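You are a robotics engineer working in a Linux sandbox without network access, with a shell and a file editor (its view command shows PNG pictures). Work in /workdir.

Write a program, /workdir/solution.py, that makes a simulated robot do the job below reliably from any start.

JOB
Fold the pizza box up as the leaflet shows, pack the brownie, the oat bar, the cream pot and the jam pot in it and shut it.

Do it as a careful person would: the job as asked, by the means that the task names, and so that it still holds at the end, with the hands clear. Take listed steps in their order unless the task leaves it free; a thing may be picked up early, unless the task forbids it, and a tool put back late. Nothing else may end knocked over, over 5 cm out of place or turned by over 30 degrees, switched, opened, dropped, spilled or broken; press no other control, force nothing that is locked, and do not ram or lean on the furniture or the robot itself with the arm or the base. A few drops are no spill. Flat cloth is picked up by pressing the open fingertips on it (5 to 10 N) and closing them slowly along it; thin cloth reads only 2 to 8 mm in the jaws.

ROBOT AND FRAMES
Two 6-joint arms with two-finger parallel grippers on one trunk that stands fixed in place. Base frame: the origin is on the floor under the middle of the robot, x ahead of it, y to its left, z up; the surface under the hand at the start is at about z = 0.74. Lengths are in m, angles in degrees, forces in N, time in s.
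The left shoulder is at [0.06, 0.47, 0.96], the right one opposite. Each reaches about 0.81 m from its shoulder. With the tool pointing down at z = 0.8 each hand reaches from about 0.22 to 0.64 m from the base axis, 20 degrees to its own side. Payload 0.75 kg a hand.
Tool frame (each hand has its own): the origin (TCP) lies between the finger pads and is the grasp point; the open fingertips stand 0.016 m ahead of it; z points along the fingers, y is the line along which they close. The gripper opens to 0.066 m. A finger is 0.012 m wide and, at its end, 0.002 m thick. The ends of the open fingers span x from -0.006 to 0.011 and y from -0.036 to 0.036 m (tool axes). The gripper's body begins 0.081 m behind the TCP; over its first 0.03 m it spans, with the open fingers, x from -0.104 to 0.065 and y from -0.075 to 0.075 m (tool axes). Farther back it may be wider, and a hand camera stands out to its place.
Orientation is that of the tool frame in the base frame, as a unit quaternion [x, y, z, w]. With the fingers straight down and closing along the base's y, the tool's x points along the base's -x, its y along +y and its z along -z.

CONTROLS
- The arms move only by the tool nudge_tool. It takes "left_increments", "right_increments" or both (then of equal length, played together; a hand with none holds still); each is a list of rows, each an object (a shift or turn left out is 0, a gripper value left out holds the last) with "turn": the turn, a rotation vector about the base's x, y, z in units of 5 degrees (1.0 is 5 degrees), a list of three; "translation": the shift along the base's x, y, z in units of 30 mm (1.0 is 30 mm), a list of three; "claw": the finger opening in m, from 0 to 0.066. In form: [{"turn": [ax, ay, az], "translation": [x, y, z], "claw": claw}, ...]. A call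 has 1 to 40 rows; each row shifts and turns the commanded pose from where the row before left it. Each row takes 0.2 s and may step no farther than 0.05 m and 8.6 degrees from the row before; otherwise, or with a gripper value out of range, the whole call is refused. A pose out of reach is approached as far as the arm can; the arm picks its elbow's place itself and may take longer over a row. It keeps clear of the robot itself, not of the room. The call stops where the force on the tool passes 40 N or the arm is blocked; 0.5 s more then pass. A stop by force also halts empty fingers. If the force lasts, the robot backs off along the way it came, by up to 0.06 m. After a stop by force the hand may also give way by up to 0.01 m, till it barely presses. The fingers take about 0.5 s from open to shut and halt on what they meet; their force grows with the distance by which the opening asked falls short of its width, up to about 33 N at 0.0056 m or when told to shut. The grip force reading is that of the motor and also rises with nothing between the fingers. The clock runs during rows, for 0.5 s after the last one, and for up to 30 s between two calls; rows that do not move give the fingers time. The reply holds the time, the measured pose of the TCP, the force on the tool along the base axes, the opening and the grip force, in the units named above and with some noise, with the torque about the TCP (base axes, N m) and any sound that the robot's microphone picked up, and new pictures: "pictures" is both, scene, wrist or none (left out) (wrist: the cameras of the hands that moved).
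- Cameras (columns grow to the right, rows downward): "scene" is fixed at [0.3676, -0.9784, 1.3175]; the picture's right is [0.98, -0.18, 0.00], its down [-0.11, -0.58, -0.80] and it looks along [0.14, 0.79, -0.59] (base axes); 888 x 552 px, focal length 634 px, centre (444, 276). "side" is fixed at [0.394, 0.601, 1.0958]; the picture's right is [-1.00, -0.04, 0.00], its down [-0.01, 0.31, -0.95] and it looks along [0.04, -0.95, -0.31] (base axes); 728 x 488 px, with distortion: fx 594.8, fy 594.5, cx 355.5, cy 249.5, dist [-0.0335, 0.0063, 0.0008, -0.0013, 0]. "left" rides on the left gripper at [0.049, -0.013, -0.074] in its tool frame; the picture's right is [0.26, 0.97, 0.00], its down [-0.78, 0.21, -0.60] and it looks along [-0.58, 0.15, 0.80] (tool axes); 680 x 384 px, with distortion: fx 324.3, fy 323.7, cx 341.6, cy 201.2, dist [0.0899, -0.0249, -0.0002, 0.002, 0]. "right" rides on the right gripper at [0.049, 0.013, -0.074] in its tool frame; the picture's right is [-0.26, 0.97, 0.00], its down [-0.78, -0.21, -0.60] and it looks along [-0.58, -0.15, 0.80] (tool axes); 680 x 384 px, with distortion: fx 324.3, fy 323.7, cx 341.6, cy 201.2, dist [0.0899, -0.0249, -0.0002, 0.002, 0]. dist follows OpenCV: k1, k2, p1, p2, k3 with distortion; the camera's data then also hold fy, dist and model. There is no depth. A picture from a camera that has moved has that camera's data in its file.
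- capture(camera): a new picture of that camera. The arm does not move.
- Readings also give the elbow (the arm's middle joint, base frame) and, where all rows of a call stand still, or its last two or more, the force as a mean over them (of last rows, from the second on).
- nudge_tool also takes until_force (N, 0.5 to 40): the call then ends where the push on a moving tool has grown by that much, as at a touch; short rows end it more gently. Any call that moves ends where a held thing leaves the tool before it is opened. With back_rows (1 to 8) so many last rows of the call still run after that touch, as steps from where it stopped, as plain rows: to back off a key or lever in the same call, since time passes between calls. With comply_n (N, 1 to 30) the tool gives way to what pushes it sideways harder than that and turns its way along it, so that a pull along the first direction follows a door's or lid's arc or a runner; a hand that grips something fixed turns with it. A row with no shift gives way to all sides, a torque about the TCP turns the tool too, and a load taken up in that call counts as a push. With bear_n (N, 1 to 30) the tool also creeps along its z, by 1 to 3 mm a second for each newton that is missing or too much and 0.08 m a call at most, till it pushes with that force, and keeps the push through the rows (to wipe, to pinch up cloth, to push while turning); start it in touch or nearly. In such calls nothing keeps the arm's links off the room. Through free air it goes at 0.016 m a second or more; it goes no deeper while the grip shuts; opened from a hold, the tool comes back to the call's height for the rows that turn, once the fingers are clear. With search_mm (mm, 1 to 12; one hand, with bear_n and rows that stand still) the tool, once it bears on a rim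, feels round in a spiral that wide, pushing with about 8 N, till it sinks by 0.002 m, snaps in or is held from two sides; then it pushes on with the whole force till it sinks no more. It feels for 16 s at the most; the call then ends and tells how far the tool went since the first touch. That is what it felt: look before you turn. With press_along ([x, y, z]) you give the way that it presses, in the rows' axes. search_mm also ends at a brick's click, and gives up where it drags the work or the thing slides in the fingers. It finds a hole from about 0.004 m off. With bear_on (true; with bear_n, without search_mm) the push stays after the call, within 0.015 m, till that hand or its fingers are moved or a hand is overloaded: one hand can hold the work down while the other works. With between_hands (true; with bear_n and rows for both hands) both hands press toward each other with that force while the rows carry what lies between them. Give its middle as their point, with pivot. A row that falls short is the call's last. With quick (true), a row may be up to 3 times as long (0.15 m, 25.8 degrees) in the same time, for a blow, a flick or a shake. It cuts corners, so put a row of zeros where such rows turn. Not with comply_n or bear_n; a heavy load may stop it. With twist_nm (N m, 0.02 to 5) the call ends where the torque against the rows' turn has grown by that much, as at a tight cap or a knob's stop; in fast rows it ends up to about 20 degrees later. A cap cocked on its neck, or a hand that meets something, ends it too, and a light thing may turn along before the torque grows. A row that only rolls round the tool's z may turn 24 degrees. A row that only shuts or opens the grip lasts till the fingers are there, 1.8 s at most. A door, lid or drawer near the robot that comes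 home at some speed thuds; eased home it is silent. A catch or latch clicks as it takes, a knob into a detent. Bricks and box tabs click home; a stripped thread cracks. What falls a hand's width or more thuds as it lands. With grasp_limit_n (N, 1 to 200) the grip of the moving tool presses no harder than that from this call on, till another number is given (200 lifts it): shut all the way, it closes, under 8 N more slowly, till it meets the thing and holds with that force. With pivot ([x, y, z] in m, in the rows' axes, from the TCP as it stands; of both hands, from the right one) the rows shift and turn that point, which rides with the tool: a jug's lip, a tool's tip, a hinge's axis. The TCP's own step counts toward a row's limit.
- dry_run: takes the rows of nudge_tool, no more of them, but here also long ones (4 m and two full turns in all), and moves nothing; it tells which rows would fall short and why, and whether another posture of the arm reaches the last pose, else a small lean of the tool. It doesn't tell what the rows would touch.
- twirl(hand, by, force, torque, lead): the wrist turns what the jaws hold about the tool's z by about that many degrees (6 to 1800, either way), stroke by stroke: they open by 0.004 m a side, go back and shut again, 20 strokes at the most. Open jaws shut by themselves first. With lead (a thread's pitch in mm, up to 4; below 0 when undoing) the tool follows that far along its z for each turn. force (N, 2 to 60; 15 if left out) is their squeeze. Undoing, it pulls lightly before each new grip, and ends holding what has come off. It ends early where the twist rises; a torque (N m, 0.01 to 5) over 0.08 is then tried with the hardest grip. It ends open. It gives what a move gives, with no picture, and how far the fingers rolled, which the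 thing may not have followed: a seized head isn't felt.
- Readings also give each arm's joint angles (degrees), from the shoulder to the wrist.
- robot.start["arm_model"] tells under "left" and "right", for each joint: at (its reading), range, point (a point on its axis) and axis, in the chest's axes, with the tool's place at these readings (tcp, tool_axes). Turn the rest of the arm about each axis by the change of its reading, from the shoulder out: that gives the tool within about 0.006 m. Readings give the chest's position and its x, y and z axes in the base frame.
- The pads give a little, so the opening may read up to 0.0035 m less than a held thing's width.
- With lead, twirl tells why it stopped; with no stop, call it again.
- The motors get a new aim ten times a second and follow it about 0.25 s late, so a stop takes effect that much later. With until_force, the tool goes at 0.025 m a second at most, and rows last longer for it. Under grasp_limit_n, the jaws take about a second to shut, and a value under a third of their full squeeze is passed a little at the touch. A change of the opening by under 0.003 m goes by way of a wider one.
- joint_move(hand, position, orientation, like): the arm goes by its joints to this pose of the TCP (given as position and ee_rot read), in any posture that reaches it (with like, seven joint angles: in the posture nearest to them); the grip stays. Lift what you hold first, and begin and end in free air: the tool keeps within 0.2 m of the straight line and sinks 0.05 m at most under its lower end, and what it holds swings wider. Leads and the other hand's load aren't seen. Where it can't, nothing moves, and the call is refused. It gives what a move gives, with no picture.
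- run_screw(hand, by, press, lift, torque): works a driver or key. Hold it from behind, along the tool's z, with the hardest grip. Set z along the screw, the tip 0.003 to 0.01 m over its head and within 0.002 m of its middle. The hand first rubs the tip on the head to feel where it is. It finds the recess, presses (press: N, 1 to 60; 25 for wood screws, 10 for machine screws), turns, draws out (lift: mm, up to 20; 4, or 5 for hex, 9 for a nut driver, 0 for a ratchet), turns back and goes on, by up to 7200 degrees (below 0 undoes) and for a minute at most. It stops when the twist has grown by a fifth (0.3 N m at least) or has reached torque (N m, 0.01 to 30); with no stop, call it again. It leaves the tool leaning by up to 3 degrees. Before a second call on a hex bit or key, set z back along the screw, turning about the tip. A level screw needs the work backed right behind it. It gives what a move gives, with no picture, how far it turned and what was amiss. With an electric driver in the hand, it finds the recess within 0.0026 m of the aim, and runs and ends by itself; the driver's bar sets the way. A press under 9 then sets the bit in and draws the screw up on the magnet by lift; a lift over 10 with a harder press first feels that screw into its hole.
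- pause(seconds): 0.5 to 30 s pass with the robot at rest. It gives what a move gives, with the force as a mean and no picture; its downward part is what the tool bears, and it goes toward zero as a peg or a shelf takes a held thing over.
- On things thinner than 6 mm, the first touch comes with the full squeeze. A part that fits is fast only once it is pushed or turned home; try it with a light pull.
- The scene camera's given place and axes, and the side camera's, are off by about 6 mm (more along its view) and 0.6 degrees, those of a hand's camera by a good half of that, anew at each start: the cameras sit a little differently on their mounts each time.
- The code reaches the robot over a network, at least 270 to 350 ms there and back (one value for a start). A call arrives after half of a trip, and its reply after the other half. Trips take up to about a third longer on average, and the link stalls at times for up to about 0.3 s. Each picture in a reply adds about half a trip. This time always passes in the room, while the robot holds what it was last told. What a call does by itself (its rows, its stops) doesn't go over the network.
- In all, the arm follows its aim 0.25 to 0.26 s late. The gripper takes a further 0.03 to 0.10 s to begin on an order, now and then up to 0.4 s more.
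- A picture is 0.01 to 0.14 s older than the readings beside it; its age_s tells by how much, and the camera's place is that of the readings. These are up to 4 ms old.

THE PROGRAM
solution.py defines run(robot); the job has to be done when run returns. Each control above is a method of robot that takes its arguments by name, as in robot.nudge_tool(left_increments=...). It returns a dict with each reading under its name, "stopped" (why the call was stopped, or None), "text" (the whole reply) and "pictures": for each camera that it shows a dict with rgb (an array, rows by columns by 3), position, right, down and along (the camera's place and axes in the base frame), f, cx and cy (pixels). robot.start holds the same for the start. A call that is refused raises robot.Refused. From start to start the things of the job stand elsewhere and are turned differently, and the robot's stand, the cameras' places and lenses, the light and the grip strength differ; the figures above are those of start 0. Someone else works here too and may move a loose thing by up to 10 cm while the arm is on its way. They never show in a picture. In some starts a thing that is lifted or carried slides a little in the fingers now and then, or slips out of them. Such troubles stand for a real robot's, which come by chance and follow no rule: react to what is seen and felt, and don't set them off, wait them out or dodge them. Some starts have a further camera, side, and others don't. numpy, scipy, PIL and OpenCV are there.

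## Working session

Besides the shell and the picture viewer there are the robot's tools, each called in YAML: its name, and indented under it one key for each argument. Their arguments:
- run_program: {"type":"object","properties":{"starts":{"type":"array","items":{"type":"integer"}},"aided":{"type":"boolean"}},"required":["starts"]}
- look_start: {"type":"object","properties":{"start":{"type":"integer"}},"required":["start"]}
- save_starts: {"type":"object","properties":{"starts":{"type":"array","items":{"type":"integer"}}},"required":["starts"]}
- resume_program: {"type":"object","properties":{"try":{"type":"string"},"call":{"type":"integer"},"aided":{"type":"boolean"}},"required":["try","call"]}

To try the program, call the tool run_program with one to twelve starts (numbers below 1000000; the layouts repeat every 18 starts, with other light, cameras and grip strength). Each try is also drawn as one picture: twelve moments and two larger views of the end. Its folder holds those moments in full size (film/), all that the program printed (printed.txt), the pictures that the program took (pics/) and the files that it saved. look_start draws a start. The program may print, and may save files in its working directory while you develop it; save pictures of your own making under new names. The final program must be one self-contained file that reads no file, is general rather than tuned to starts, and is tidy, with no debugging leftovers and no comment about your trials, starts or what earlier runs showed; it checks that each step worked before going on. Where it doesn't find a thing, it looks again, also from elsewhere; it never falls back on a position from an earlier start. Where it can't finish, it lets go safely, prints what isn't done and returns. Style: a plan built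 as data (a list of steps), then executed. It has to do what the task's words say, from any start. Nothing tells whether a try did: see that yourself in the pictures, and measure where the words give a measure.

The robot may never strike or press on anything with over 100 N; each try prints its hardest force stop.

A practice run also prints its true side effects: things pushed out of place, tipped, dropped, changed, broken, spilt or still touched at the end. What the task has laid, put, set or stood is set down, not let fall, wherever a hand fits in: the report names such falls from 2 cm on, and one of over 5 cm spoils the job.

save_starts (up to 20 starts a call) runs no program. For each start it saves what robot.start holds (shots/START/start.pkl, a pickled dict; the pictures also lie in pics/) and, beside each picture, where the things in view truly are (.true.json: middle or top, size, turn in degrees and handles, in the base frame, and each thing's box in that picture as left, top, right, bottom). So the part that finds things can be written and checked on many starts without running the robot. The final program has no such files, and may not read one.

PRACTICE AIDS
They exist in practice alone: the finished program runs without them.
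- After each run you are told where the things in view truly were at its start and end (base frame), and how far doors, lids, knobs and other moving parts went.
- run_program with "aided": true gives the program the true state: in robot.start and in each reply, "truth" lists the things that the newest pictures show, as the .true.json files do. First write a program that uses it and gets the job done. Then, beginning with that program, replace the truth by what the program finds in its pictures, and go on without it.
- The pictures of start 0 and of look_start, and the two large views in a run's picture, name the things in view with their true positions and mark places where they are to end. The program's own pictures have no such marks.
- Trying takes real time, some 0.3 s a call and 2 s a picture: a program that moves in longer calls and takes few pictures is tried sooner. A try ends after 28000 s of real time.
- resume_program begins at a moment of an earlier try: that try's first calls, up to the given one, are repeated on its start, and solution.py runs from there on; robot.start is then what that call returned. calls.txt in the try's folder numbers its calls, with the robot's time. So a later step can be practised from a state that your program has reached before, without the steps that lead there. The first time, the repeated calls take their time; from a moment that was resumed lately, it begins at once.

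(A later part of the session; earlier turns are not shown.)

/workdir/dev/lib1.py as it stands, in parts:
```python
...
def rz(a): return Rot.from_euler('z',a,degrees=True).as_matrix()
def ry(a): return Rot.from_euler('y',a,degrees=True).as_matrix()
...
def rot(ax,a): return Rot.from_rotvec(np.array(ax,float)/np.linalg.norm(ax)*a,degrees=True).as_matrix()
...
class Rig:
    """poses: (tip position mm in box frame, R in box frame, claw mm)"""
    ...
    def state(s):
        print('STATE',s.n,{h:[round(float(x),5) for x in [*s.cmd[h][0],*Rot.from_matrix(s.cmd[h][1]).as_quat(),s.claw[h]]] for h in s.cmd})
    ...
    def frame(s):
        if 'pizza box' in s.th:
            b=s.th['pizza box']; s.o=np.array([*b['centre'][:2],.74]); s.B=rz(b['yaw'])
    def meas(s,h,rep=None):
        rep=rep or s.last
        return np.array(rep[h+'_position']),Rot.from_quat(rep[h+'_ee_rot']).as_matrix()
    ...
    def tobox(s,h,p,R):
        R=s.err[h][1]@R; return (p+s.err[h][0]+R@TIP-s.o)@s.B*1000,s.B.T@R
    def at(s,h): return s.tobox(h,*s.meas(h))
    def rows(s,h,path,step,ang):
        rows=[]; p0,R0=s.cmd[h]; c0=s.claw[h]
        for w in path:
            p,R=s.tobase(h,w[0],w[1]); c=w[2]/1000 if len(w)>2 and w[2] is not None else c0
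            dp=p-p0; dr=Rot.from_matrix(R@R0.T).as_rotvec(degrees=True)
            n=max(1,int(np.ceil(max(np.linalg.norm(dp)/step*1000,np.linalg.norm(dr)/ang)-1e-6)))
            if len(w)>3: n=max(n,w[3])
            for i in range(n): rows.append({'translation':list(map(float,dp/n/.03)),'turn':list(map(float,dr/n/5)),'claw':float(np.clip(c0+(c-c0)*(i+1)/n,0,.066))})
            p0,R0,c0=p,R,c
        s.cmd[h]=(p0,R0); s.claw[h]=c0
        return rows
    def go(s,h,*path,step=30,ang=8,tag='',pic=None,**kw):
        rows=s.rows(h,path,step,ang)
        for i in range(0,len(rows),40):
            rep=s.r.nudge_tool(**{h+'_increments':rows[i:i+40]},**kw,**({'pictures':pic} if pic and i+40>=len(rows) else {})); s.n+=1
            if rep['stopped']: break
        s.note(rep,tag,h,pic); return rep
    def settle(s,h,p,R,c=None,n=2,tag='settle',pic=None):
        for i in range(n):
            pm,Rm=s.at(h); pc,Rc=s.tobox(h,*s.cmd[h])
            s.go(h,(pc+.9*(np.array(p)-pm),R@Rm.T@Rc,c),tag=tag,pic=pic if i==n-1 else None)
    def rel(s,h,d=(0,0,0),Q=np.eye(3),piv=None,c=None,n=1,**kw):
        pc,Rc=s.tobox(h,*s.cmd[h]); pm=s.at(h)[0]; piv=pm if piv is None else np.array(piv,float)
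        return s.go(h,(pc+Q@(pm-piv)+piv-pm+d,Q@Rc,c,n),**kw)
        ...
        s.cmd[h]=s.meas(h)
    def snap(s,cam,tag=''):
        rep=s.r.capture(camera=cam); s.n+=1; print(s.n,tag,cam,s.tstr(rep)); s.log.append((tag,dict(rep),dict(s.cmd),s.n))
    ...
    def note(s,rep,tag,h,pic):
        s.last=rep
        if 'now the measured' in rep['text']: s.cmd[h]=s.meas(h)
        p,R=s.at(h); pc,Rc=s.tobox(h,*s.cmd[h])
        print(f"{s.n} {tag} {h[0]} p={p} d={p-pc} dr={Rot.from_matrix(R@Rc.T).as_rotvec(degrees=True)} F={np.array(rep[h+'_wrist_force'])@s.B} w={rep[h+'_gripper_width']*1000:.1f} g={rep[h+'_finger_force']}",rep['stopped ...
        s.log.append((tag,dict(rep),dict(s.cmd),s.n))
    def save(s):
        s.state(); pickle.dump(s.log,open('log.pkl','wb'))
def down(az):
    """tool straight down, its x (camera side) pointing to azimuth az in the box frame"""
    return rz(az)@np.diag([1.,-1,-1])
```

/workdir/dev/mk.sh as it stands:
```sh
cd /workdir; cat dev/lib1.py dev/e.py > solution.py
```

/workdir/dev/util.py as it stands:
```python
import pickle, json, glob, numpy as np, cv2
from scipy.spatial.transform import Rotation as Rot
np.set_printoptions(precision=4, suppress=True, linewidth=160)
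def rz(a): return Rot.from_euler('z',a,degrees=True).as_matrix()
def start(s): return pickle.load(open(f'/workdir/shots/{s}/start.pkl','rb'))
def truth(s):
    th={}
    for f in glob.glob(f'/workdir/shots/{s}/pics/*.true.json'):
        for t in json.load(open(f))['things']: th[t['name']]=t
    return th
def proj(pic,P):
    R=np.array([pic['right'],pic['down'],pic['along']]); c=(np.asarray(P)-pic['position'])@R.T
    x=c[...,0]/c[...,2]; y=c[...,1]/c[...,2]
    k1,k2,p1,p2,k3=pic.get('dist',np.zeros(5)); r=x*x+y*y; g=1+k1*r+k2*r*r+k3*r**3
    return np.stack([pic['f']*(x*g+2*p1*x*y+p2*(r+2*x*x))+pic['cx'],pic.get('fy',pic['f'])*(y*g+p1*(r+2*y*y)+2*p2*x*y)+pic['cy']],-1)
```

run_program:
  starts: [0]
  aided: true

```text
start 0: the program ran to its end; ended at 24 s after 12 calls; force stops 0; side effects: snack box is still touched; picture: runs/007_start0/film.png
truly, at the start (base frame, m): pizza box middle [0.462, -0.25, 0.741], turned 169.0 degrees; brownie middle [0.557, 0.09, 0.757], turned -98.0 degrees; pizza box inside top [0.462, -0.252, 0.743], turned 169.0 degrees; oat bar middle [0.535, 0.0, 0.755], turned -15.0 degrees; cream pot middle [0.449, 0.113, 0.755], turned -102.0 degrees; jam pot middle [0.431, 0.025, 0.755], turned -102.0 degrees; pizza box right side middle [0.356, -0.23, 0.741], turned to 0.0 degrees (shut 90.0, open 0.0); pizza box right front ear middle [0.378, -0.116, 0.741], turned to -0.0 degrees (shut 90.0, open 0.0); pizza box front wall middle [0.484, -0.139, 0.741], turned to -0.0 degrees (shut 90.0, open 0.0); pizza box wall top middle [0.488, -0.114, 0.741], turned to 0.0 degrees (shut 90.0, open 0.0); pizza box right back ear middle [0.335, -0.34, 0.741], turned to 0.0 degrees (shut 90.0, open 0.0); pizza box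 back wall middle [0.441, -0.361, 0.741], turned to -0.0 degrees (shut 90.0, open 0.0); pizza box inner wall middle [0.493, -0.09, 0.741], turned to 0.0 degrees (shut 90.0, open 0.0); snack tray middle [0.494, 0.057, 0.742], turned -102.0 degrees; pizza box left side middle [0.569, -0.27, 0.741], turned to 0.0 degrees (shut 90.0, open 0.0); pizza box left front ear middle [0.59, -0.157, 0.741], turned to -0.0 degrees (shut 90.0, open 0.0)
truly, at the end (base frame, m): pizza box middle [0.453, -0.248, 0.741], turned 166.0 degrees; brownie middle [0.557, 0.09, 0.757], turned -98.0 degrees; pizza box inside top [0.452, -0.249, 0.743], turned 166.0 degrees; oat bar middle [0.535, 0.0, 0.755], turned -15.0 degrees; cream pot middle [0.449, 0.113, 0.755], turned -102.0 degrees; jam pot middle [0.431, 0.025, 0.755], turned -102.0 degrees; pizza box right side middle [0.348, -0.221, 0.742], turned to 0.4 degrees (shut 90.0, open 0.0); pizza box right back ear middle [0.321, -0.33, 0.742], turned to 0.3 degrees (shut 90.0, open 0.0); pizza box right front ear middle [0.376, -0.109, 0.742], turned to 0.2 degrees (shut 90.0, open 0.0); pizza box back wall middle [0.425, -0.358, 0.741], turned to 0.0 degrees (shut 90.0, open 0.0); pizza box front wall middle [0.481, -0.138, 0.742], turned to 0.0 degrees (shut 90.0, open 0.0); pizza box wall top middle [0.487, -0.114, 0.742], turned to 0.0 degrees (shut 90.0, open 0.0); pizza box inner wall middle [0.493, -0.09, 0.742], turned to 0.0 degrees (shut 90.0, open 0.0); pizza box right lid wing middle [0.302, -0.441, 0.741], turned to -0.0 degrees (shut 90.0, open 0.0); pizza box left side middle [0.558, -0.274, 0.742], turned to 0.0 degrees (shut 90.0, open 0.0); pizza box lid middle [0.399, -0.462, 0.742], turned to -0.0 degrees (shut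 90.0, open 0.0)
truly, parts that move: pizza box right side turns from 90 (shut) to 0 (open) degrees: 0 at the start, 0 to 11.5 on the way, 0.4 at the end; pizza box right front ear turns from 90 (shut) to 0 (open) degrees: -0 at the start, -0 to 0.2 on the way, 0.2 at the end; pizza box front wall turns from 90 (shut) to 0 (open) degrees: -0 at the start, -0 to 0.1 on the way, 0 at the end; pizza box wall top turns from 90 (shut) to 0 (open) degrees: 0 at the start, 0 to 0 on the way, 0 at the end; pizza box right back ear turns from 90 (shut) to 0 (open) degrees: 0 at the start, 0 to 0.3 on the way, 0.3 at the end; pizza box back wall turns from 90 (shut) to 0 (open) degrees: -0 at the start, -0 to 0.1 on the way, 0 at the end; pizza box inner wall turns from 90 (shut) to 0 (open) degrees: 0 at the start, 0 to 0 on the way, 0 at the end; pizza box left side turns from 90 (shut) to 0 (open) degrees: 0 at the start, -0.1 to 0 on the way, 0 at the end
1 near r p=[-139.4   60.5    0.4] d=[5.6 0.5 6.4] dr=[-0.5 -1.7 -0.2] F=[10.1  5.2 10.9] w=0.0 g=26.1   
2 push r p=[-107.3   63.8    0.4] d=[-7.3  3.8  6.4] dr=[-0.7  0.  -0.1] F=[-15.4  -3.5   6.6] w=0.0 g=25.8   
3 up r p=[-96.5  64.9  60.3] d=[  8.5   4.9 -19.7] dr=[ 0.6 -3.3 -0.1] F=[ 0.   0.  -4.2] w=0.0 g=25.1   box=[32.7 -0.8  2. ] yaw=168.0 tilt=0 
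4 near r p=[103.7   0.8  -1.1] d=[-1.3  0.8  8.9] dr=[-0.7 -1.   0.1] F=[-0.  -0.4  2. ] w=65.9 g=0.0   box=[0. 0. 2.] yaw=168.0 tilt=0 
STATE 4 {'left': [0.3506, 0.0529, 1.022, 0.002, 0.99998, 0.005, -0.003, 0.0659], 'right': [0.32324, -0.22031, 0.74445, -0.62987, 0.76436, -0.11366, 0.07804, 0.066]}
5 in r p=[102.8   1.2  -2.3] d=[-1.2  1.2  7.7] dr=[-0.5 -0.8  0.4] F=[1.8 5.4 5.8] w=52.5 g=1.2   box=[1.  0.2 2. ] yaw=168.0 tilt=0 
6 lift r p=[104.4   1.8   1.5] d=[1.  1.8 6.6] dr=[-0.8 -0.4  0.5] F=[2.4 5.  2.6] w=49.6 g=3.1  RS=12 box=[ 2.2 -0.6  1. ] yaw=167.0 tilt=0 
7 lift r p=[104.8   1.4   5.8] d=[2.9 1.4 6.8] dr=[-0.5 -1.1 -0.3] F=[2.9 4.3 5.1] w=44.0 g=0.1  RS=1 box=[-1.7 -1.4  1. ] yaw=167.0 tilt=0 
8 lift r p=[101.9   1.6   8.6] d=[3.5 1.6 6.7] dr=[-0.5 -1.1 -0.4] F=[5.6 5.8 5.7] w=35.5 g=0.0  RS=1 box=[-1.7 -1.4  1. ] yaw=167.0 tilt=0 
9 lift r p=[99.7  1.6  7. ] d=[4.9 1.6 6.4] dr=[-0.4 -1.2 -0.5] F=[5.7 5.3 6.3] w=25.2 g=0.1  RS=1 box=[-2.5 -2.6  1. ] yaw=167.0 tilt=0 
10 lift r p=[95.2  0.7  5. ] d=[4.9 0.7 6.6] dr=[-0.3 -1.9 -0.6] F=[ 1.  -0.2 12.9] w=14.1 g=0.2   box=[-1.5 -2.4  1. ] yaw=167.0 tilt=0 
11 lift r p=[90.2 -1.5  3.5] d=[ 3.2 -1.5  6.5] dr=[-0.6 -1.4 -0.2] F=[-0.2 -2.6 10.4] w=7.4 g=0.1   box=[-3.3 -3.8  1. ] yaw=167.0 tilt=0 
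12 rel r p=[94.6  0.5  4.4] d=[ 0.6  0.5 -0.6] dr=[-0.  -1.5  0. ] F=[-3.7 -6.   0.3] w=65.9 g=0.2   box=[-23.3  -0.9   1. ] yaw=166.0 tilt=0 
STATE 12 {'left': [0.3506, 0.0529, 1.022, 0.002, 0.99998, 0.005, -0.003, 0.0659], 'right': [0.33805, -0.22346, 0.76, -0.63467, 0.77266, -0.01292, -0.00485, 0.066]}
```

```bash
cd /workdir/dev; python3 v.py 7 3 500 4-12:r
```

```text
(no output)
```

View /workdir/dev/a.png

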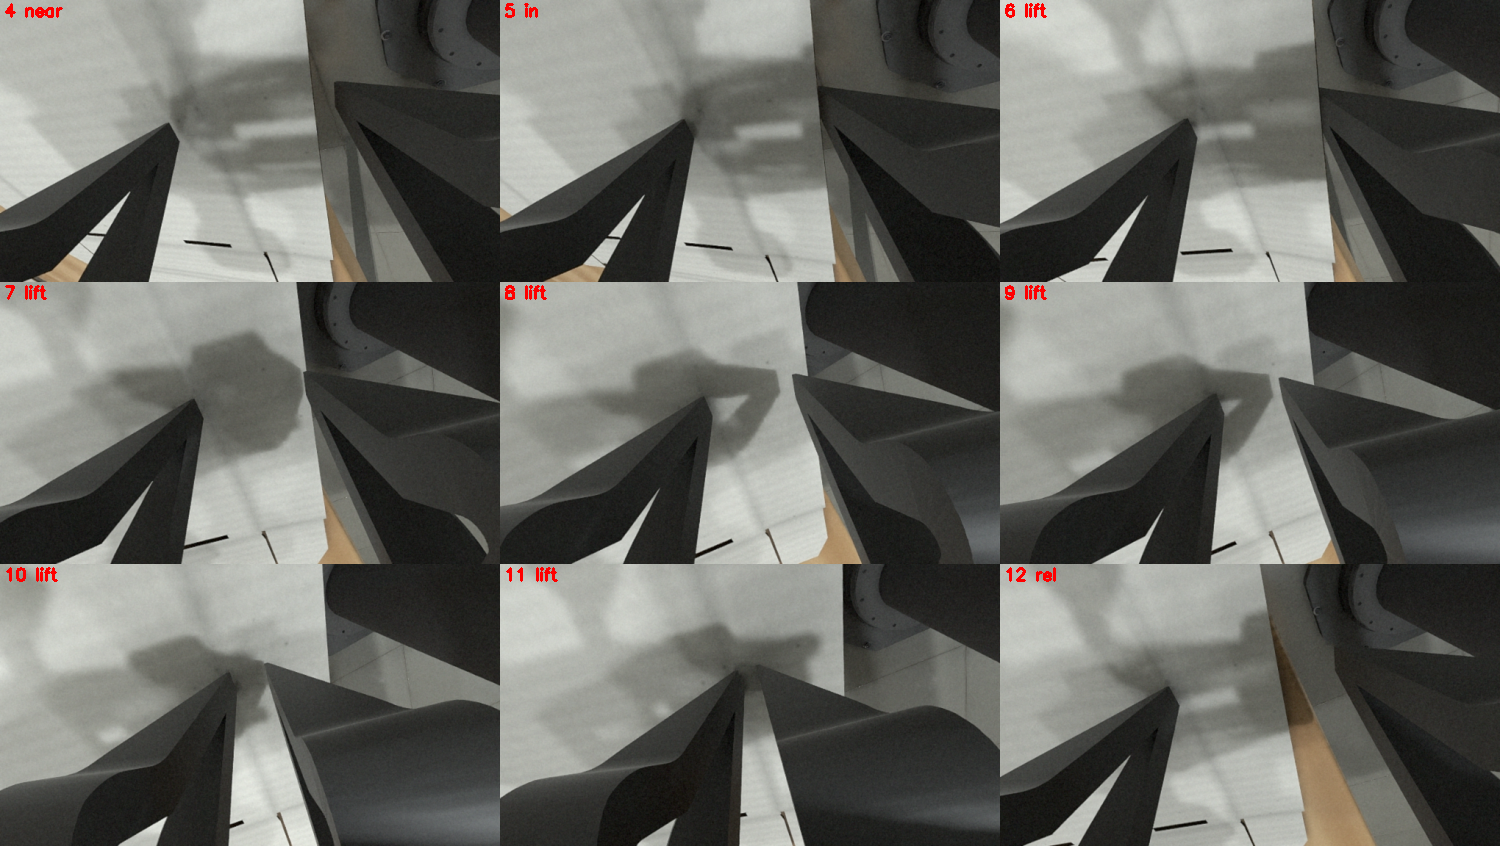

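```bash
cd /workdir; cat > dev/e.py <<'E'
def run(robot):
    g=Rig(robot); h='right'
    R0=down(90)
    g.go(h,([-145,60,40],R0,0),([-145,60,-6],R0,0),tag='near')
    g.go(h,([-85,60,-6],R0,0),step=10,tag='push')
    g.go(h,([-90,60,80],R0,0),tag='up',pic='both'); g.frame()
    def pinch(a,w,xin=78,z=-4):
        return (np.array([xin,0,z])+ry(a)@[w/2+1,0,0],ry(a)@R0,w)
    g.go(h,pinch(30,66,78,50),pinch(30,66),tag='near',pic='wrist')
    g.state()
    for a,w in ((30,48),(20,42),(10,38),(0,32),(0,24),(0,15),(0,8)):
        g.go(h,pinch(a,w),tag='lift',pic='wrist',step=3,ang=3)
    g.go(h,([86,0,10],R0,8),([86,0,10],R0,66),tag='rel',pic='both',step=10)
    g.save()
E
sh dev/mk.sh
```

```text
(no output)
```

run_program:
  starts: [0]
  aided: true

```text
start 0: the program ran to its end; ended at 24 s after 12 calls; force stops 1, the hardest at 40 N; side effects: none; picture: runs/008_start0/film.png
truly, at the start (base frame, m): pizza box middle [0.462, -0.25, 0.741], turned 169.0 degrees; brownie middle [0.557, 0.09, 0.757], turned -98.0 degrees; pizza box inside top [0.462, -0.252, 0.743], turned 169.0 degrees; oat bar middle [0.535, 0.0, 0.755], turned -15.0 degrees; cream pot middle [0.449, 0.113, 0.755], turned -102.0 degrees; jam pot middle [0.431, 0.025, 0.755], turned -102.0 degrees; pizza box right side middle [0.356, -0.23, 0.741], turned to 0.0 degrees (shut 90.0, open 0.0); pizza box right front ear middle [0.378, -0.116, 0.741], turned to -0.0 degrees (shut 90.0, open 0.0); pizza box front wall middle [0.484, -0.139, 0.741], turned to -0.0 degrees (shut 90.0, open 0.0); pizza box wall top middle [0.488, -0.114, 0.741], turned to 0.0 degrees (shut 90.0, open 0.0); pizza box right back ear middle [0.335, -0.34, 0.741], turned to 0.0 degrees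 (shut 90.0, open 0.0); pizza box back wall middle [0.441, -0.361, 0.741], turned to -0.0 degrees (shut 90.0, open 0.0); pizza box inner wall middle [0.493, -0.09, 0.741], turned to 0.0 degrees (shut 90.0, open 0.0); snack tray middle [0.494, 0.057, 0.742], turned -102.0 degrees; pizza box left side middle [0.569, -0.27, 0.741], turned to 0.0 degrees (shut 90.0, open 0.0); pizza box left front ear middle [0.59, -0.157, 0.741], turned to -0.0 degrees (shut 90.0, open 0.0)
truly, at the end (base frame, m): pizza box middle [0.44, -0.237, 0.741], turned 165.0 degrees; brownie middle [0.557, 0.09, 0.757], turned -98.0 degrees; pizza box inside top [0.44, -0.238, 0.743], turned 165.0 degrees; oat bar middle [0.535, 0.0, 0.755], turned -15.0 degrees; cream pot middle [0.449, 0.113, 0.755], turned -102.0 degrees; jam pot middle [0.431, 0.025, 0.755], turned -102.0 degrees; pizza box right side middle [0.337, -0.209, 0.749], turned to 20.2 degrees (shut 90.0, open 0.0); pizza box right back ear middle [0.308, -0.317, 0.749], turned to 0.0 degrees (shut 90.0, open 0.0); pizza box right front ear middle [0.368, -0.097, 0.749], turned to 0.1 degrees (shut 90.0, open 0.0); pizza box back wall middle [0.41, -0.346, 0.742], turned to 0.1 degrees (shut 90.0, open 0.0); pizza box front wall middle [0.47, -0.128, 0.742], turned to 0.6 degrees (shut 90.0, open 0.0); pizza box wall top middle [0.477, -0.104, 0.742], turned to 0.0 degrees (shut 90.0, open 0.0); pizza box inner wall middle [0.483, -0.08, 0.742], turned to 0.0 degrees (shut 90.0, open 0.0); pizza box right lid wing middle [0.286, -0.427, 0.742], turned to -0.0 degrees (shut 90.0, open 0.0); pizza box left side middle [0.545, -0.265, 0.742], turned to 0.2 degrees (shut 90.0, open 0.0); pizza box lid middle [0.382, -0.45, 0.742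], turned to -0.1 degrees (shut 90.0, open 0.0)
truly, parts that move: pizza box right side turns from 90 (shut) to 0 (open) degrees: 0 at the start, 0 to 44.3 on the way, 20.2 at the end; pizza box right front ear turns from 90 (shut) to 0 (open) degrees: -0 at the start, -0 to 0.1 on the way, 0.1 at the end; pizza box front wall turns from 90 (shut) to 0 (open) degrees: -0 at the start, -0 to 0.7 on the way, 0.6 at the end; pizza box wall top turns from 90 (shut) to 0 (open) degrees: 0 at the start, 0 to 0 on the way, 0 at the end; pizza box right back ear turns from 90 (shut) to 0 (open) degrees: 0 at the start, 0 to 0 on the way, 0 at the end; pizza box back wall turns from 90 (shut) to 0 (open) degrees: -0 at the start, -0 to 0.2 on the way, 0.1 at the end; pizza box inner wall turns from 90 (shut) to 0 (open) degrees: 0 at the start, 0 to 0 on the way, 0 at the end; pizza box left side turns from 90 (shut) to 0 (open) degrees: 0 at the start, -0.1 to 0.2 on the way, 0.2 at the end
1 near r p=[-139.4   60.5    0.4] d=[5.6 0.5 6.4] dr=[-0.5 -1.7 -0.2] F=[10.1  5.2 10.9] w=0.0 g=26.1   
2 push r p=[-92.8  64.2   0.4] d=[-7.8  4.2  6.4] dr=[-0.9  0.  -0.1] F=[-12.7  -2.9   7.1] w=0.0 g=25.8   
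3 up r p=[-81.4  64.3  61.8] d=[  8.6   4.3 -18.2] dr=[ 0.5 -3.2 -0.1] F=[ 0.   0.  -4.2] w=0.0 g=25.1   box=[47.3 -2.   2. ] yaw=167.0 tilt=0 
4 near r p=[106.8   3.  -10.5] d=[-0.6  3.  10.5] dr=[-0.5 -0.6 -0.4] F=[ 5.3  7.1 13.8] w=65.9 g=0.0   box=[0. 0. 1.] yaw=167.0 tilt=0 
STATE 4 {'left': [0.3506, 0.0529, 1.022, 0.002, 0.99998, 0.005, -0.003, 0.0659], 'right': [0.30351, -0.21303, 0.73186, -0.60773, 0.7483, -0.21392, 0.15794, 0.066]}
5 lift r p=[98.9  2.5 -6.8] d=[-0.8  2.5  9.7] dr=[-0.3 -0.  -0. ] F=[ 5.1  5.8 17.1] w=48.5 g=3.3   box=[ 0.2 -1.   1. ] yaw=167.0 tilt=0 
6 lift r p=[97.7  4.7 -3.3] d=[-1.   4.7  8.3] dr=[ 0.4 -0.2  0.3] F=[ 3.9  8.3 17.5] w=44.0 g=8.3  RS=7 box=[-0.7 -1.2  1. ] yaw=167.0 tilt=0 
7 lift r p=[98.5  3.6  0.2] d=[0.8 3.6 7.7] dr=[-0.1 -0.7  0.1] F=[ 4.   9.2 16.2] w=42.2 g=14.9  RS=19 box=[-2.5 -2.6  1. ] yaw=167.0 tilt=0 
8 lift r p=[98.2  1.1  4.2] d=[3.2 1.1 8.2] dr=[-0.7 -0.7  0.3] F=[5.  6.  9.3] w=34.0 g=12.8  RS=31 box=[-7.1 -4.7  1. ] yaw=166.0 tilt=0 
9 lift r p=[95.6 -1.5  6.4] d=[ 4.6 -1.5 10.4] dr=[-0.7 -0.7  0. ] F=[ 7.9  5.3 14.1] w=29.6 g=18.6  RS=35 box=[-10.8  -6.6   1. ] yaw=165.0 tilt=0 
10 lift r p=[91.5 -3.3  8.5] d=[ 5.  -3.3 12.5] dr=[-1.1 -0.7 -0.1] F=[ 9.5  5.2 19.4] w=25.9 g=31.0  RS=38 box=[-14.7  -7.5   1. ] yaw=165.0 tilt=0 
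11 lift r p=[88.4 -4.7 12. ] d=[0. 0. 0.] dr=[0. 0. 0.] F=[ 3.4  3.9 12.9] w=20.7 g=26.2 stopped in row 2 (right hand): the force on the tool passed its limit at 40 N (the readings are from after the stop); the commanded pose is now the measured one FW=1 RS=44 box=[-17.6  -8.2   1. ] yaw=165.0 tilt=0 
12 rel r p=[85.7 -1.  11.7] d=[-0.3 -1.   1.7] dr=[-0.3  0.4  0.1] F=[1.8 1.7 3.1] w=65.9 g=0.0  FW=1 RS=20 box=[-22.9  -7.3   1. ] yaw=165.0 tilt=0 
STATE 12 {'left': [0.3506, 0.0529, 1.022, 0.002, 0.99998, 0.005, -0.003, 0.0659], 'right': [0.3322, -0.21965, 0.765, -0.6279, 0.77817, -0.01296, -0.00473, 0.066]}
```

```bash
cd /workdir/dev; python3 v.py 8 3 500 4-12:r
```

```text
(no output)
```

View /workdir/dev/a.png

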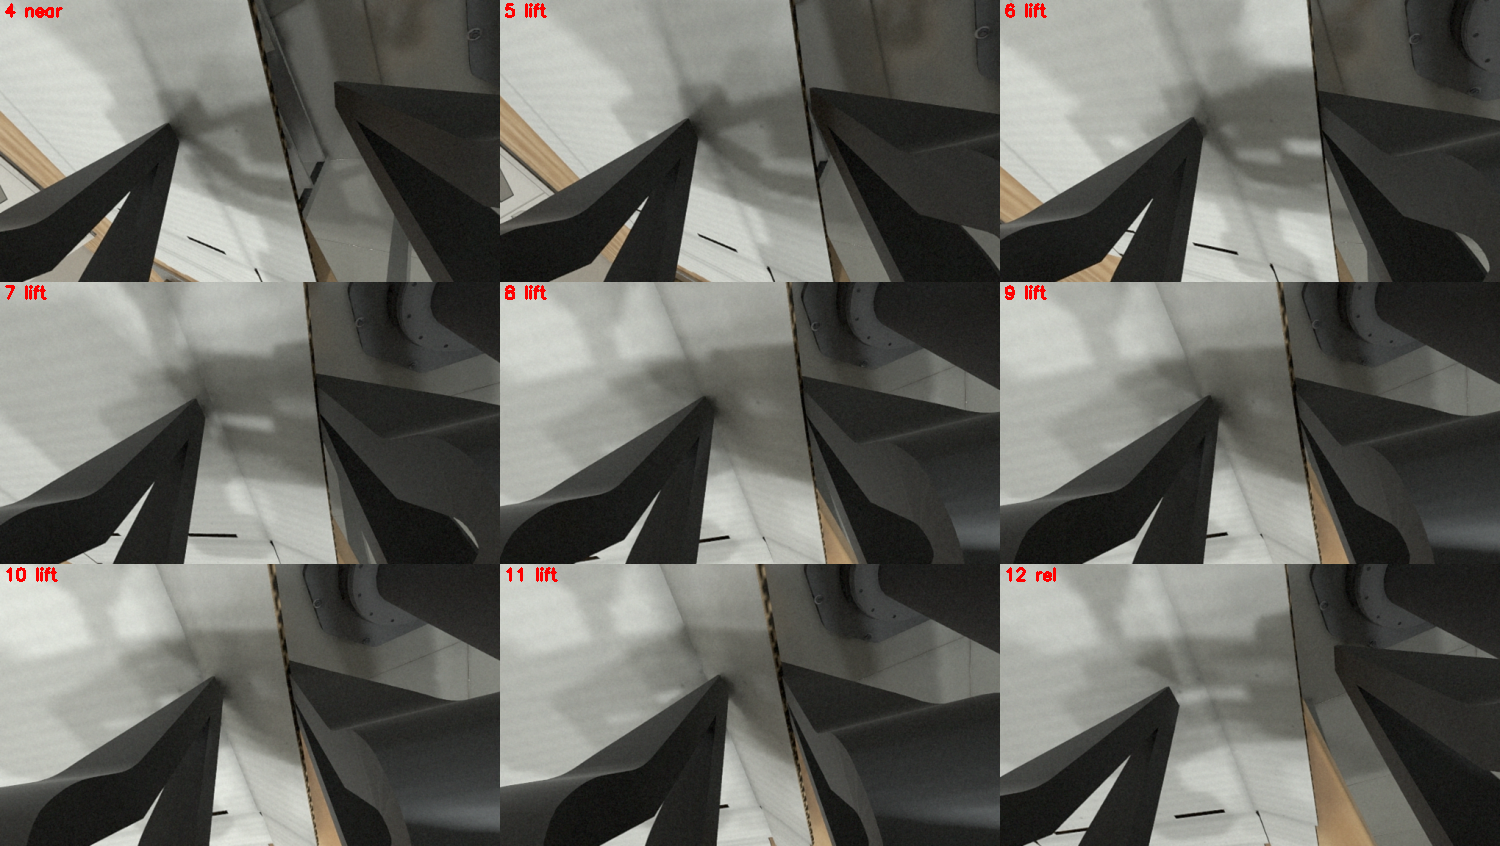

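```bash
cd /workdir; cat >> dev/lib1.py <<'E'
def resync(g,h):
    """force the commanded pose onto the measured one with a stop"""
    pass
def bite(g,h,c,az,L,cam,N=16,S=12,roll=45,e=12,t0=3,n=12,shut=6):
    # c: crease point, az: outward azimuth, L: flap width
    U=rz(az); R0=U@down(90*cam); ax=U[:,1]
    P=lambda u,z:np.array([c[0],c[1],0])+U@[u,0,z]
    w=min(66,L+e+6); R=rot(ax,t0)@R0; mid=L+4-w/2
    g.go(h,(P(mid,50),R,w),(P(mid,10),R,w),tag='near')
    g.settle(h,P(mid,8),R,n=1)
    g.rel(h,n=8,tag='bear',bear_n=6,press_along=[0,0,-1],grasp_limit_n=S)
    bear=dict(bear_n=N,press_along=[0,0,-1])
    g.rel(h,U@[-2,0,0],c=w-5,n=3,tag='close',bear_n=5,press_along=[0,0,-1])
    g.rel(h,n=4,tag='bear',**bear)
    g.rel(h,c=w-5-shut,n=2,tag='squeeze',pic='wrist',**bear)
    p,Rm=g.at(h); wm=g.last[h+'_gripper_width']*1000; piv=p-U[:,0]*(wm/2+1); pc,Rc=g.tobox(h,*g.cmd[h])
    path=[]
    for i in range(1,n+1):
        Q=rot(ax,-roll*i/n); path.append((pc+Q@(p-piv)+piv-p,Q@Rc,w-5-shut-4*(i/n)**2))
    g.go(h,*path,tag='roll',pic='wrist',**bear)
    g.rel(h,U@[-2,0,25],c=66,n=2,tag='up',pic='wrist')
    pm,Rm=g.meas(h); g.cmd[h]=(np.array([*g.cmd[h][0][:2],pm[2]+.012]),g.cmd[h][1])
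    g.rel(h,[0,0,60],tag='up',pic='scene'); g.frame()
E
cat > dev/e.py <<'E'
def run(robot):
    g=Rig(robot); h='right'
    bite(g,h,(86.5,0),0,43.5,1)
    bite(g,h,(-86.5,0),180,43.5,-1)
    bite(g,h,(-81.5,232),180,36,-1)
    g.save()
E
sh dev/mk.sh
```

```text
(no output)
```

run_program:
  starts: [0]
  aided: true

```text
start 0: the program ran to its end; ended at 67 s after 27 calls; force stops 0; side effects: none; picture: runs/009_start0/film.png
truly, at the start (base frame, m): pizza box middle [0.462, -0.25, 0.741], turned 169.0 degrees; brownie middle [0.557, 0.09, 0.757], turned -98.0 degrees; pizza box inside top [0.462, -0.252, 0.743], turned 169.0 degrees; oat bar middle [0.535, 0.0, 0.755], turned -15.0 degrees; cream pot middle [0.449, 0.113, 0.755], turned -102.0 degrees; jam pot middle [0.431, 0.025, 0.755], turned -102.0 degrees; pizza box right side middle [0.356, -0.23, 0.741], turned to 0.0 degrees (shut 90.0, open 0.0); pizza box right front ear middle [0.378, -0.116, 0.741], turned to -0.0 degrees (shut 90.0, open 0.0); pizza box front wall middle [0.484, -0.139, 0.741], turned to -0.0 degrees (shut 90.0, open 0.0); pizza box wall top middle [0.488, -0.114, 0.741], turned to 0.0 degrees (shut 90.0, open 0.0); pizza box right back ear middle [0.335, -0.34, 0.741], turned to 0.0 degrees (shut 90.0, open 0.0); pizza box back wall middle [0.441, -0.361, 0.741], turned to -0.0 degrees (shut 90.0, open 0.0); pizza box inner wall middle [0.493, -0.09, 0.741], turned to 0.0 degrees (shut 90.0, open 0.0); snack tray middle [0.494, 0.057, 0.742], turned -102.0 degrees; pizza box left side middle [0.569, -0.27, 0.741], turned to 0.0 degrees (shut 90.0, open 0.0); pizza box left front ear middle [0.59, -0.157, 0.741], turned to -0.0 degrees (shut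 90.0, open 0.0)
truly, at the end (base frame, m): pizza box middle [0.462, -0.259, 0.742], turned 168.0 degrees; brownie middle [0.557, 0.09, 0.757], turned -98.0 degrees; pizza box inside top [0.461, -0.26, 0.743], turned 168.0 degrees; oat bar middle [0.535, 0.0, 0.755], turned -15.0 degrees; cream pot middle [0.449, 0.113, 0.755], turned -102.0 degrees; jam pot middle [0.431, 0.025, 0.755], turned -102.0 degrees; pizza box left lid wing middle [0.512, -0.498, 0.742], turned to 0.6 degrees (shut 90.0, open 0.0); pizza box lid middle [0.416, -0.475, 0.741], turned to 0.0 degrees (shut 90.0, open 0.0); pizza box lid flap middle [0.395, -0.577, 0.742], turned to 0.4 degrees (shut 90.0, open 0.0); pizza box left back ear middle [0.544, -0.391, 0.742], turned to 0.2 degrees (shut 90.0, open 0.0); pizza box back wall middle [0.438, -0.37, 0.742], turned to -0.0 degrees (shut 90.0, open 0.0); pizza box right lid wing middle [0.319, -0.458, 0.742], turned to 0.6 degrees (shut 90.0, open 0.0); pizza box right back ear middle [0.333, -0.347, 0.742], turned to 0.5 degrees (shut 90.0, open 0.0); pizza box left side middle [0.568, -0.281, 0.742], turned to 1.1 degrees (shut 90.0, open 0.0); pizza box right side middle [0.356, -0.236, 0.742], turned to 0.4 degrees (shut 90.0, open 0.0); snack tray middle [0.494, 0.057, 0.742], turned -102.0 degrees
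truly, parts that move: pizza box right side turns from 90 (shut) to 0 (open) degrees: 0 at the start, 0 to 0.4 on the way, 0.4 at the end; pizza box right front ear turns from 90 (shut) to 0 (open) degrees: -0 at the start, -0 to 0.3 on the way, 0.3 at the end; pizza box front wall turns from 90 (shut) to 0 (open) degrees: -0 at the start, -0 to 0.4 on the way, 0.2 at the end; pizza box wall top turns from 90 (shut) to 0 (open) degrees: 0 at the start, 0 to 0 on the way, -0 at the end; pizza box right back ear turns from 90 (shut) to 0 (open) degrees: 0 at the start, 0 to 0.6 on the way, 0.5 at the end; pizza box back wall turns from 90 (shut) to 0 (open) degrees: -0 at the start, -0.1 to 0.1 on the way, -0 at the end; pizza box inner wall turns from 90 (shut) to 0 (open) degrees: 0 at the start, 0 to 0 on the way, -0 at the end; pizza box left side turns from 90 (shut) to 0 (open) degrees: 0 at the start, 0 to 1.3 on the way, 1.1 at the end
 p=[-98.6   1.7   3.9] d=[ 4.6  1.7 -6.1] dr=[-0.2 -1.9  0. ] F=[5.5 4.5 1.6] w=62.9 g=0.0   
11 settle r p=[-104.2    1.5    1.8] d=[  3.3   3.1 -11.9] dr=[-0.1 -2.   0. ] F=[3.4 2.5 0. ] w=62.5 g=0.1   
12 bear r p=[-106.4   -0.4    1.8] d=[  1.    1.2 -11.9] dr=[-0.6 -1.4  0. ] F=[-2.7 -1.3 11.4] w=63.3 g=2.0   
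13 close r p=[-105.    -0.7    2.1] d=[  0.4   0.8 -11.6] dr=[-0.6 -1.5 -0.1] F=[-7.3 -5.6  9.6] w=56.6 g=0.6   
14 bear r p=[-105.6   -0.8    2. ] d=[ -0.1   0.7 -11.7] dr=[-0.7 -1.3  0. ] F=[ 1.   1.  18.9] w=57.3 g=3.0   
15 squeeze r p=[-105.8   -1.6    1.9] d=[ -0.3  -0.1 -11.8] dr=[-0.6 -1.   0. ] F=[ 4.2  3.5 19. ] w=55.1 g=10.2  RBE=1 box=[-4.7 -1.9  1. ] yaw=169.0 tilt=0 
16 roll r p=[-102.1   -9.2   23.6] d=[ -5.   -7.6 -10.3] dr=[-1.5  0.6  1.1] F=[-2.8 -3.  10.8] w=45.5 g=0.0  LS=1 RBE=1 box=[-9.6 -2.9  1. ] yaw=169.0 tilt=0 
17 up r p=[-97.5  -2.3  29.8] d=[ -2.4  -0.8 -29.1] dr=[-0.4 -0.8  0.8] F=[-6.2 -5.   1.9] w=64.8 g=0.1  LS=1 RBE=1 box=[1.4 3.3 2. ] yaw=169.0 tilt=0 
18 up r p=[-91.3   2.5  72.7] d=[  3.7   4.  -29.3] dr=[ 0.7 -2.5  0.8] F=[-2.8 -2.1 -4. ] w=65.5 g=0.1  LS=1 RBE=1 box=[3.2 4.7 1. ] yaw=169.0 tilt=0 
19 near r p=[-89.2 233.2   2.4] d=[ 5.3  1.2 -7.6] dr=[-0.6 -1.9 -0.1] F=[8.8 0.6 7.2] w=53.3 g=0.0   
20 settle r p=[-93.8 233.2   2. ] d=[  5.4   2.3 -13. ] dr=[-0.6 -2.4 -0.2] F=[-2.5  0.3  8.3] w=54.4 g=2.3   
21 bear r p=[-94.2 233.1   2.1] d=[  5.    2.2 -12.9] dr=[-0.6 -2.3 -0.2] F=[-0.   0.7  9.7] w=54.4 g=2.7   
22 close r p=[-94.9 232.3   2.7] d=[  2.3   1.4 -12.4] dr=[-0.8 -1.5 -0.2] F=[-0.8 -0.6  3.8] w=50.0 g=4.3   
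23 bear r p=[-96.2 232.5   2.3] d=[  1.1   1.6 -12.8] dr=[-0.7 -1.3 -0.1] F=[ 9.5  2.1 23.3] w=50.0 g=4.8   
24 squeeze r p=[-96.2 232.4   2.6] d=[  1.    1.5 -12.5] dr=[-0.7 -1.1 -0.2] F=[ 1.   0.5 14.3] w=49.2 g=11.4  LW=1 LS=1 box=[-2.  -0.4  2. ] yaw=169.0 tilt=0 
25 roll r p=[-99.1 228.4  20.3] d=[ -9.4  -2.5 -12.9] dr=[-1.1  1.2  0.6] F=[ 4.1 -0.8 21.8] w=37.7 g=0.0  LW=1 LS=1 box=[-7.2  5.7  2. ] yaw=170.0 tilt=0 
26 up r p=[-93.3 230.7  30. ] d=[ -5.5  -0.2 -28.2] dr=[-0.5  0.2  0.8] F=[-7.6 -0.6  3.1] w=64.8 g=0.1  LW=1 LS=1 RW=1 box=[0.8 6.3 2. ] yaw=169.0 tilt=0 
27 up r p=[-83.1 232.1  74.5] d=[  4.6   1.2 -27.5] dr=[ 0.1 -2.4  0.9] F=[-4.4 -0.9 -3.2] w=65.9 g=0.2  LW=1 LS=1 RW=1 box=[1.8 6.5 2. ] yaw=168.0 tilt=0 
STATE 27 {'left': [0.3506, 0.0529, 1.022, 0.002, 0.99998, 0.005, -0.003, 0.0659], 'right': [0.49621, -0.49411, 0.8525, -0.59559, 0.70776, -0.30166, 0.23099, 0.066]}
```

```bash
cd /workdir/dev; head -12 ../runs/009*/printed.txt; python3 v.py 9 3 500 1-27:r
```

```text
1 near r p=[103.5   0.3  17.9] d=[0.2 0.3 7.9] dr=[-0.6 -1.1 -0.2] F=[-2.5 -0.9  3.9] w=62.9 g=0.1   
2 settle r p=[103.2   0.3   7.9] d=[0.2 0.5 6.8] dr=[-0.9 -1.2  0.1] F=[-1.   0.1  3. ] w=62.9 g=0.0   
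3 bear r p=[104.6   0.7   2.9] d=[1.5 1.  1.8] dr=[-0.6 -1.2  0.1] F=[1.5 1.2 0.8] w=61.4 g=0.1   
4 close r p=[105.    0.3   2.5] d=[4.  0.6 1.4] dr=[-0.5 -1.2  0.3] F=[6.3 5.1 4.8] w=56.2 g=1.2   
5 bear r p=[104.4  -0.1   2.4] d=[3.4 0.1 1.3] dr=[-0.6 -1.2  0.5] F=[ 7.4  7.6 27.7] w=57.3 g=3.2   
6 squeeze r p=[107.1   0.3   2.1] d=[6.1 0.6 1. ] dr=[-0.4 -1.5  0.6] F=[ 7.9  4.7 15.2] w=52.5 g=4.4   box=[0. 0. 1.] yaw=169.0 tilt=0 
7 roll r p=[95.6  0.9 20.3] d=[ 2.5  1.2 -0.1] dr=[ 0.1 -1.4 -1. ] F=[ 7.9  8.2 20.8] w=49.6 g=0.1   box=[-4.7 -1.9  1. ] yaw=169.0 tilt=0 
8 up r p=[98.6 -0.3 26.5] d=[  7.6  -0.  -18.8] dr=[-0.  -2.3 -0.5] F=[-0.8 -2.3  1.4] w=65.5 g=0.0  RBE=1 box=[-7.5 -3.5  1. ] yaw=169.0 tilt=0 
9 up r p=[97.9  4.4 77.3] d=[  6.8   4.6 -20.8] dr=[ 1.2 -2.9 -0.5] F=[-0.   0.1 -4.1] w=65.9 g=0.0  RBE=1 box=[-6.7 -2.3  2. ] yaw=169.0 tilt=0 
10 near r p=[-98.6   1.7   3.9] d=[ 4.6  1.7 -6.1] dr=[-0.2 -1.9  0. ] F=[5.5 4.5 1.6] w=62.9 g=0.0   
11 settle r p=[-104.2    1.5    1.8] d=[  3.3   3.1 -11.9] dr=[-0.1 -2.   0. ] F=[3.4 2.5 0. ] w=62.5 g=0.1   
12 bear r p=[-106.4   -0.4    1.8] d=[  1.    1.2 -11.9] dr=[-0.6 -1.4  0. ] F=[-2.7 -1.3 11.4] w=63.3 g=2.0   
```

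View /workdir/dev/a.png

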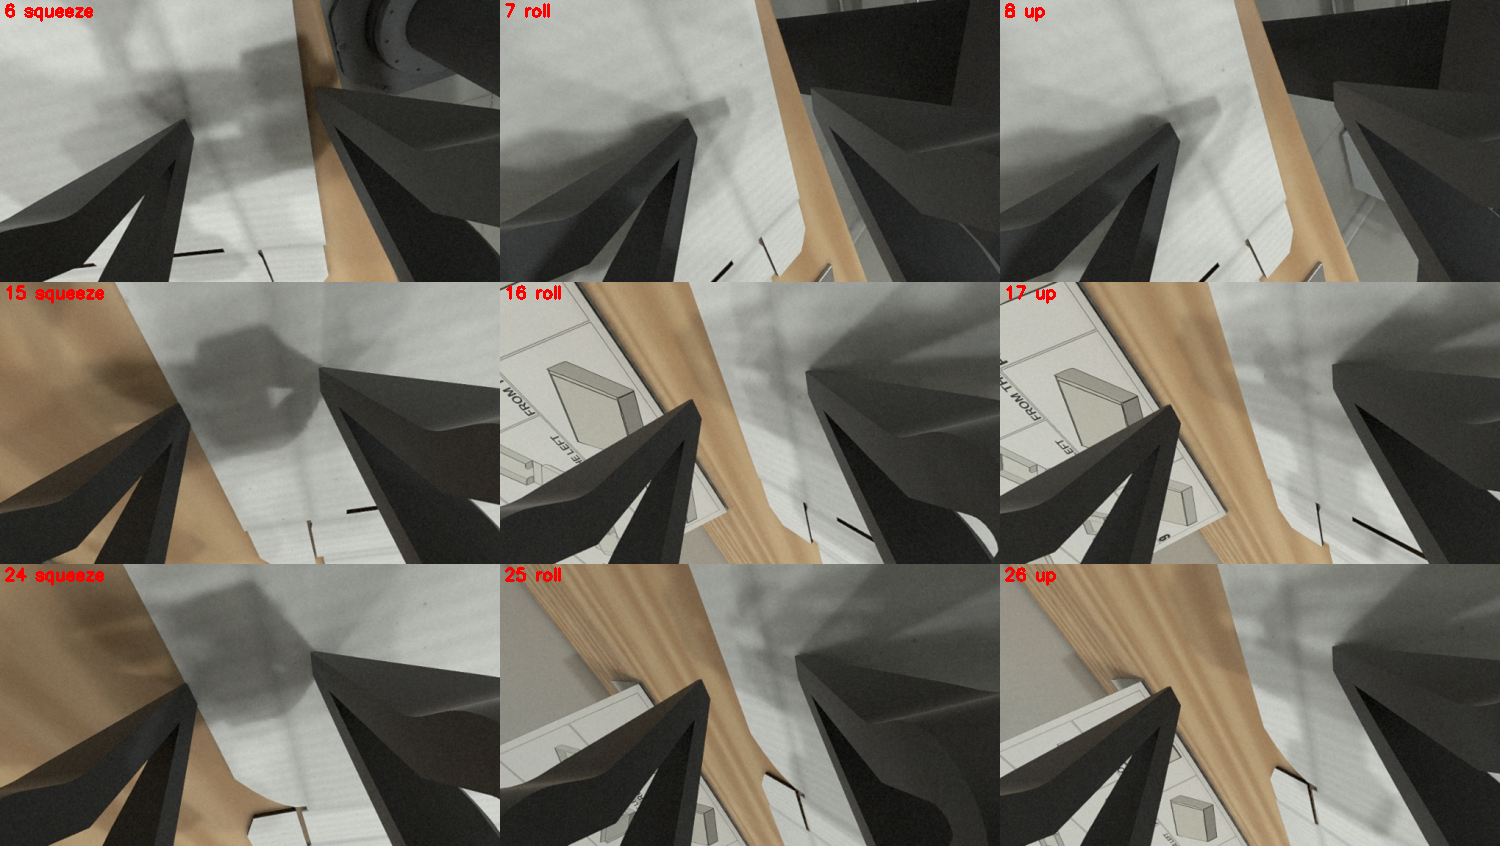

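```bash
cd /workdir; python3 - <<'E'
s=open('/workdir/dev/lib1.py').read()
s=s[:s.index('def resync')]
s=s.replace("w={rep[h+'_gripper_width']*1000:.1f}","T={np.array(rep[h+'_torque'])@s.B*10} w={rep[h+'_gripper_width']*1000:.1f}")
s=s.replace("float(np.clip(c0+(c-c0)*(i+1)/n,0,.066))","float(np.clip(c,0,.066))")
s=s.replace("    def snap(","""    def roll(s,h,ax,a,side,n=1,c=None,**kw):
        p,Rm=s.at(h); wm=s.last[h+'_gripper_width']*1000; y=Rm[:,1]*np.sign(Rm[:,1]@side); piv=p+y*(wm/2+1); pc,Rc=s.tobox(h,*s.cmd[h])
        path=[]
        for i in range(1,n+1):
            Q=rot(ax,a*i/n); path.append((pc+Q@(p-piv)+piv-p,Q@Rc,c))
        return s.go(h,*path,**kw)
    def snap(""")
open('/workdir/dev/lib1.py','w').write(s)
E
cat > dev/e.py <<'E'
def run(robot):
    g=Rig(robot); h='right'
    U=rz(180); R0=U@down(-90); ax=U[:,1]; u=U[:,0]
    P=lambda u,z:np.array([-86.5,0,0])+U@[u,0,z]
    R=rot(ax,5)@R0; w=60
    g.go(h,(P(25,50),R,w),(P(25,12),R,w),tag='near')
    b=lambda N:dict(bear_n=N,press_along=[0,0,-1])
    g.rel(h,n=6,tag='bear',**b(4))
    g.rel(h,u*-16,n=5,tag='push',pic='wrist',**b(4))
    g.rel(h,u*4,n=4,tag='bear',**b(14))
    for i in range(9):
        g.roll(h,ax,-1.5,-u,n=2,tag='roll',pic='wrist',**b(14))
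    g.save()
E
sh dev/mk.sh
```

```text
(no output)
```

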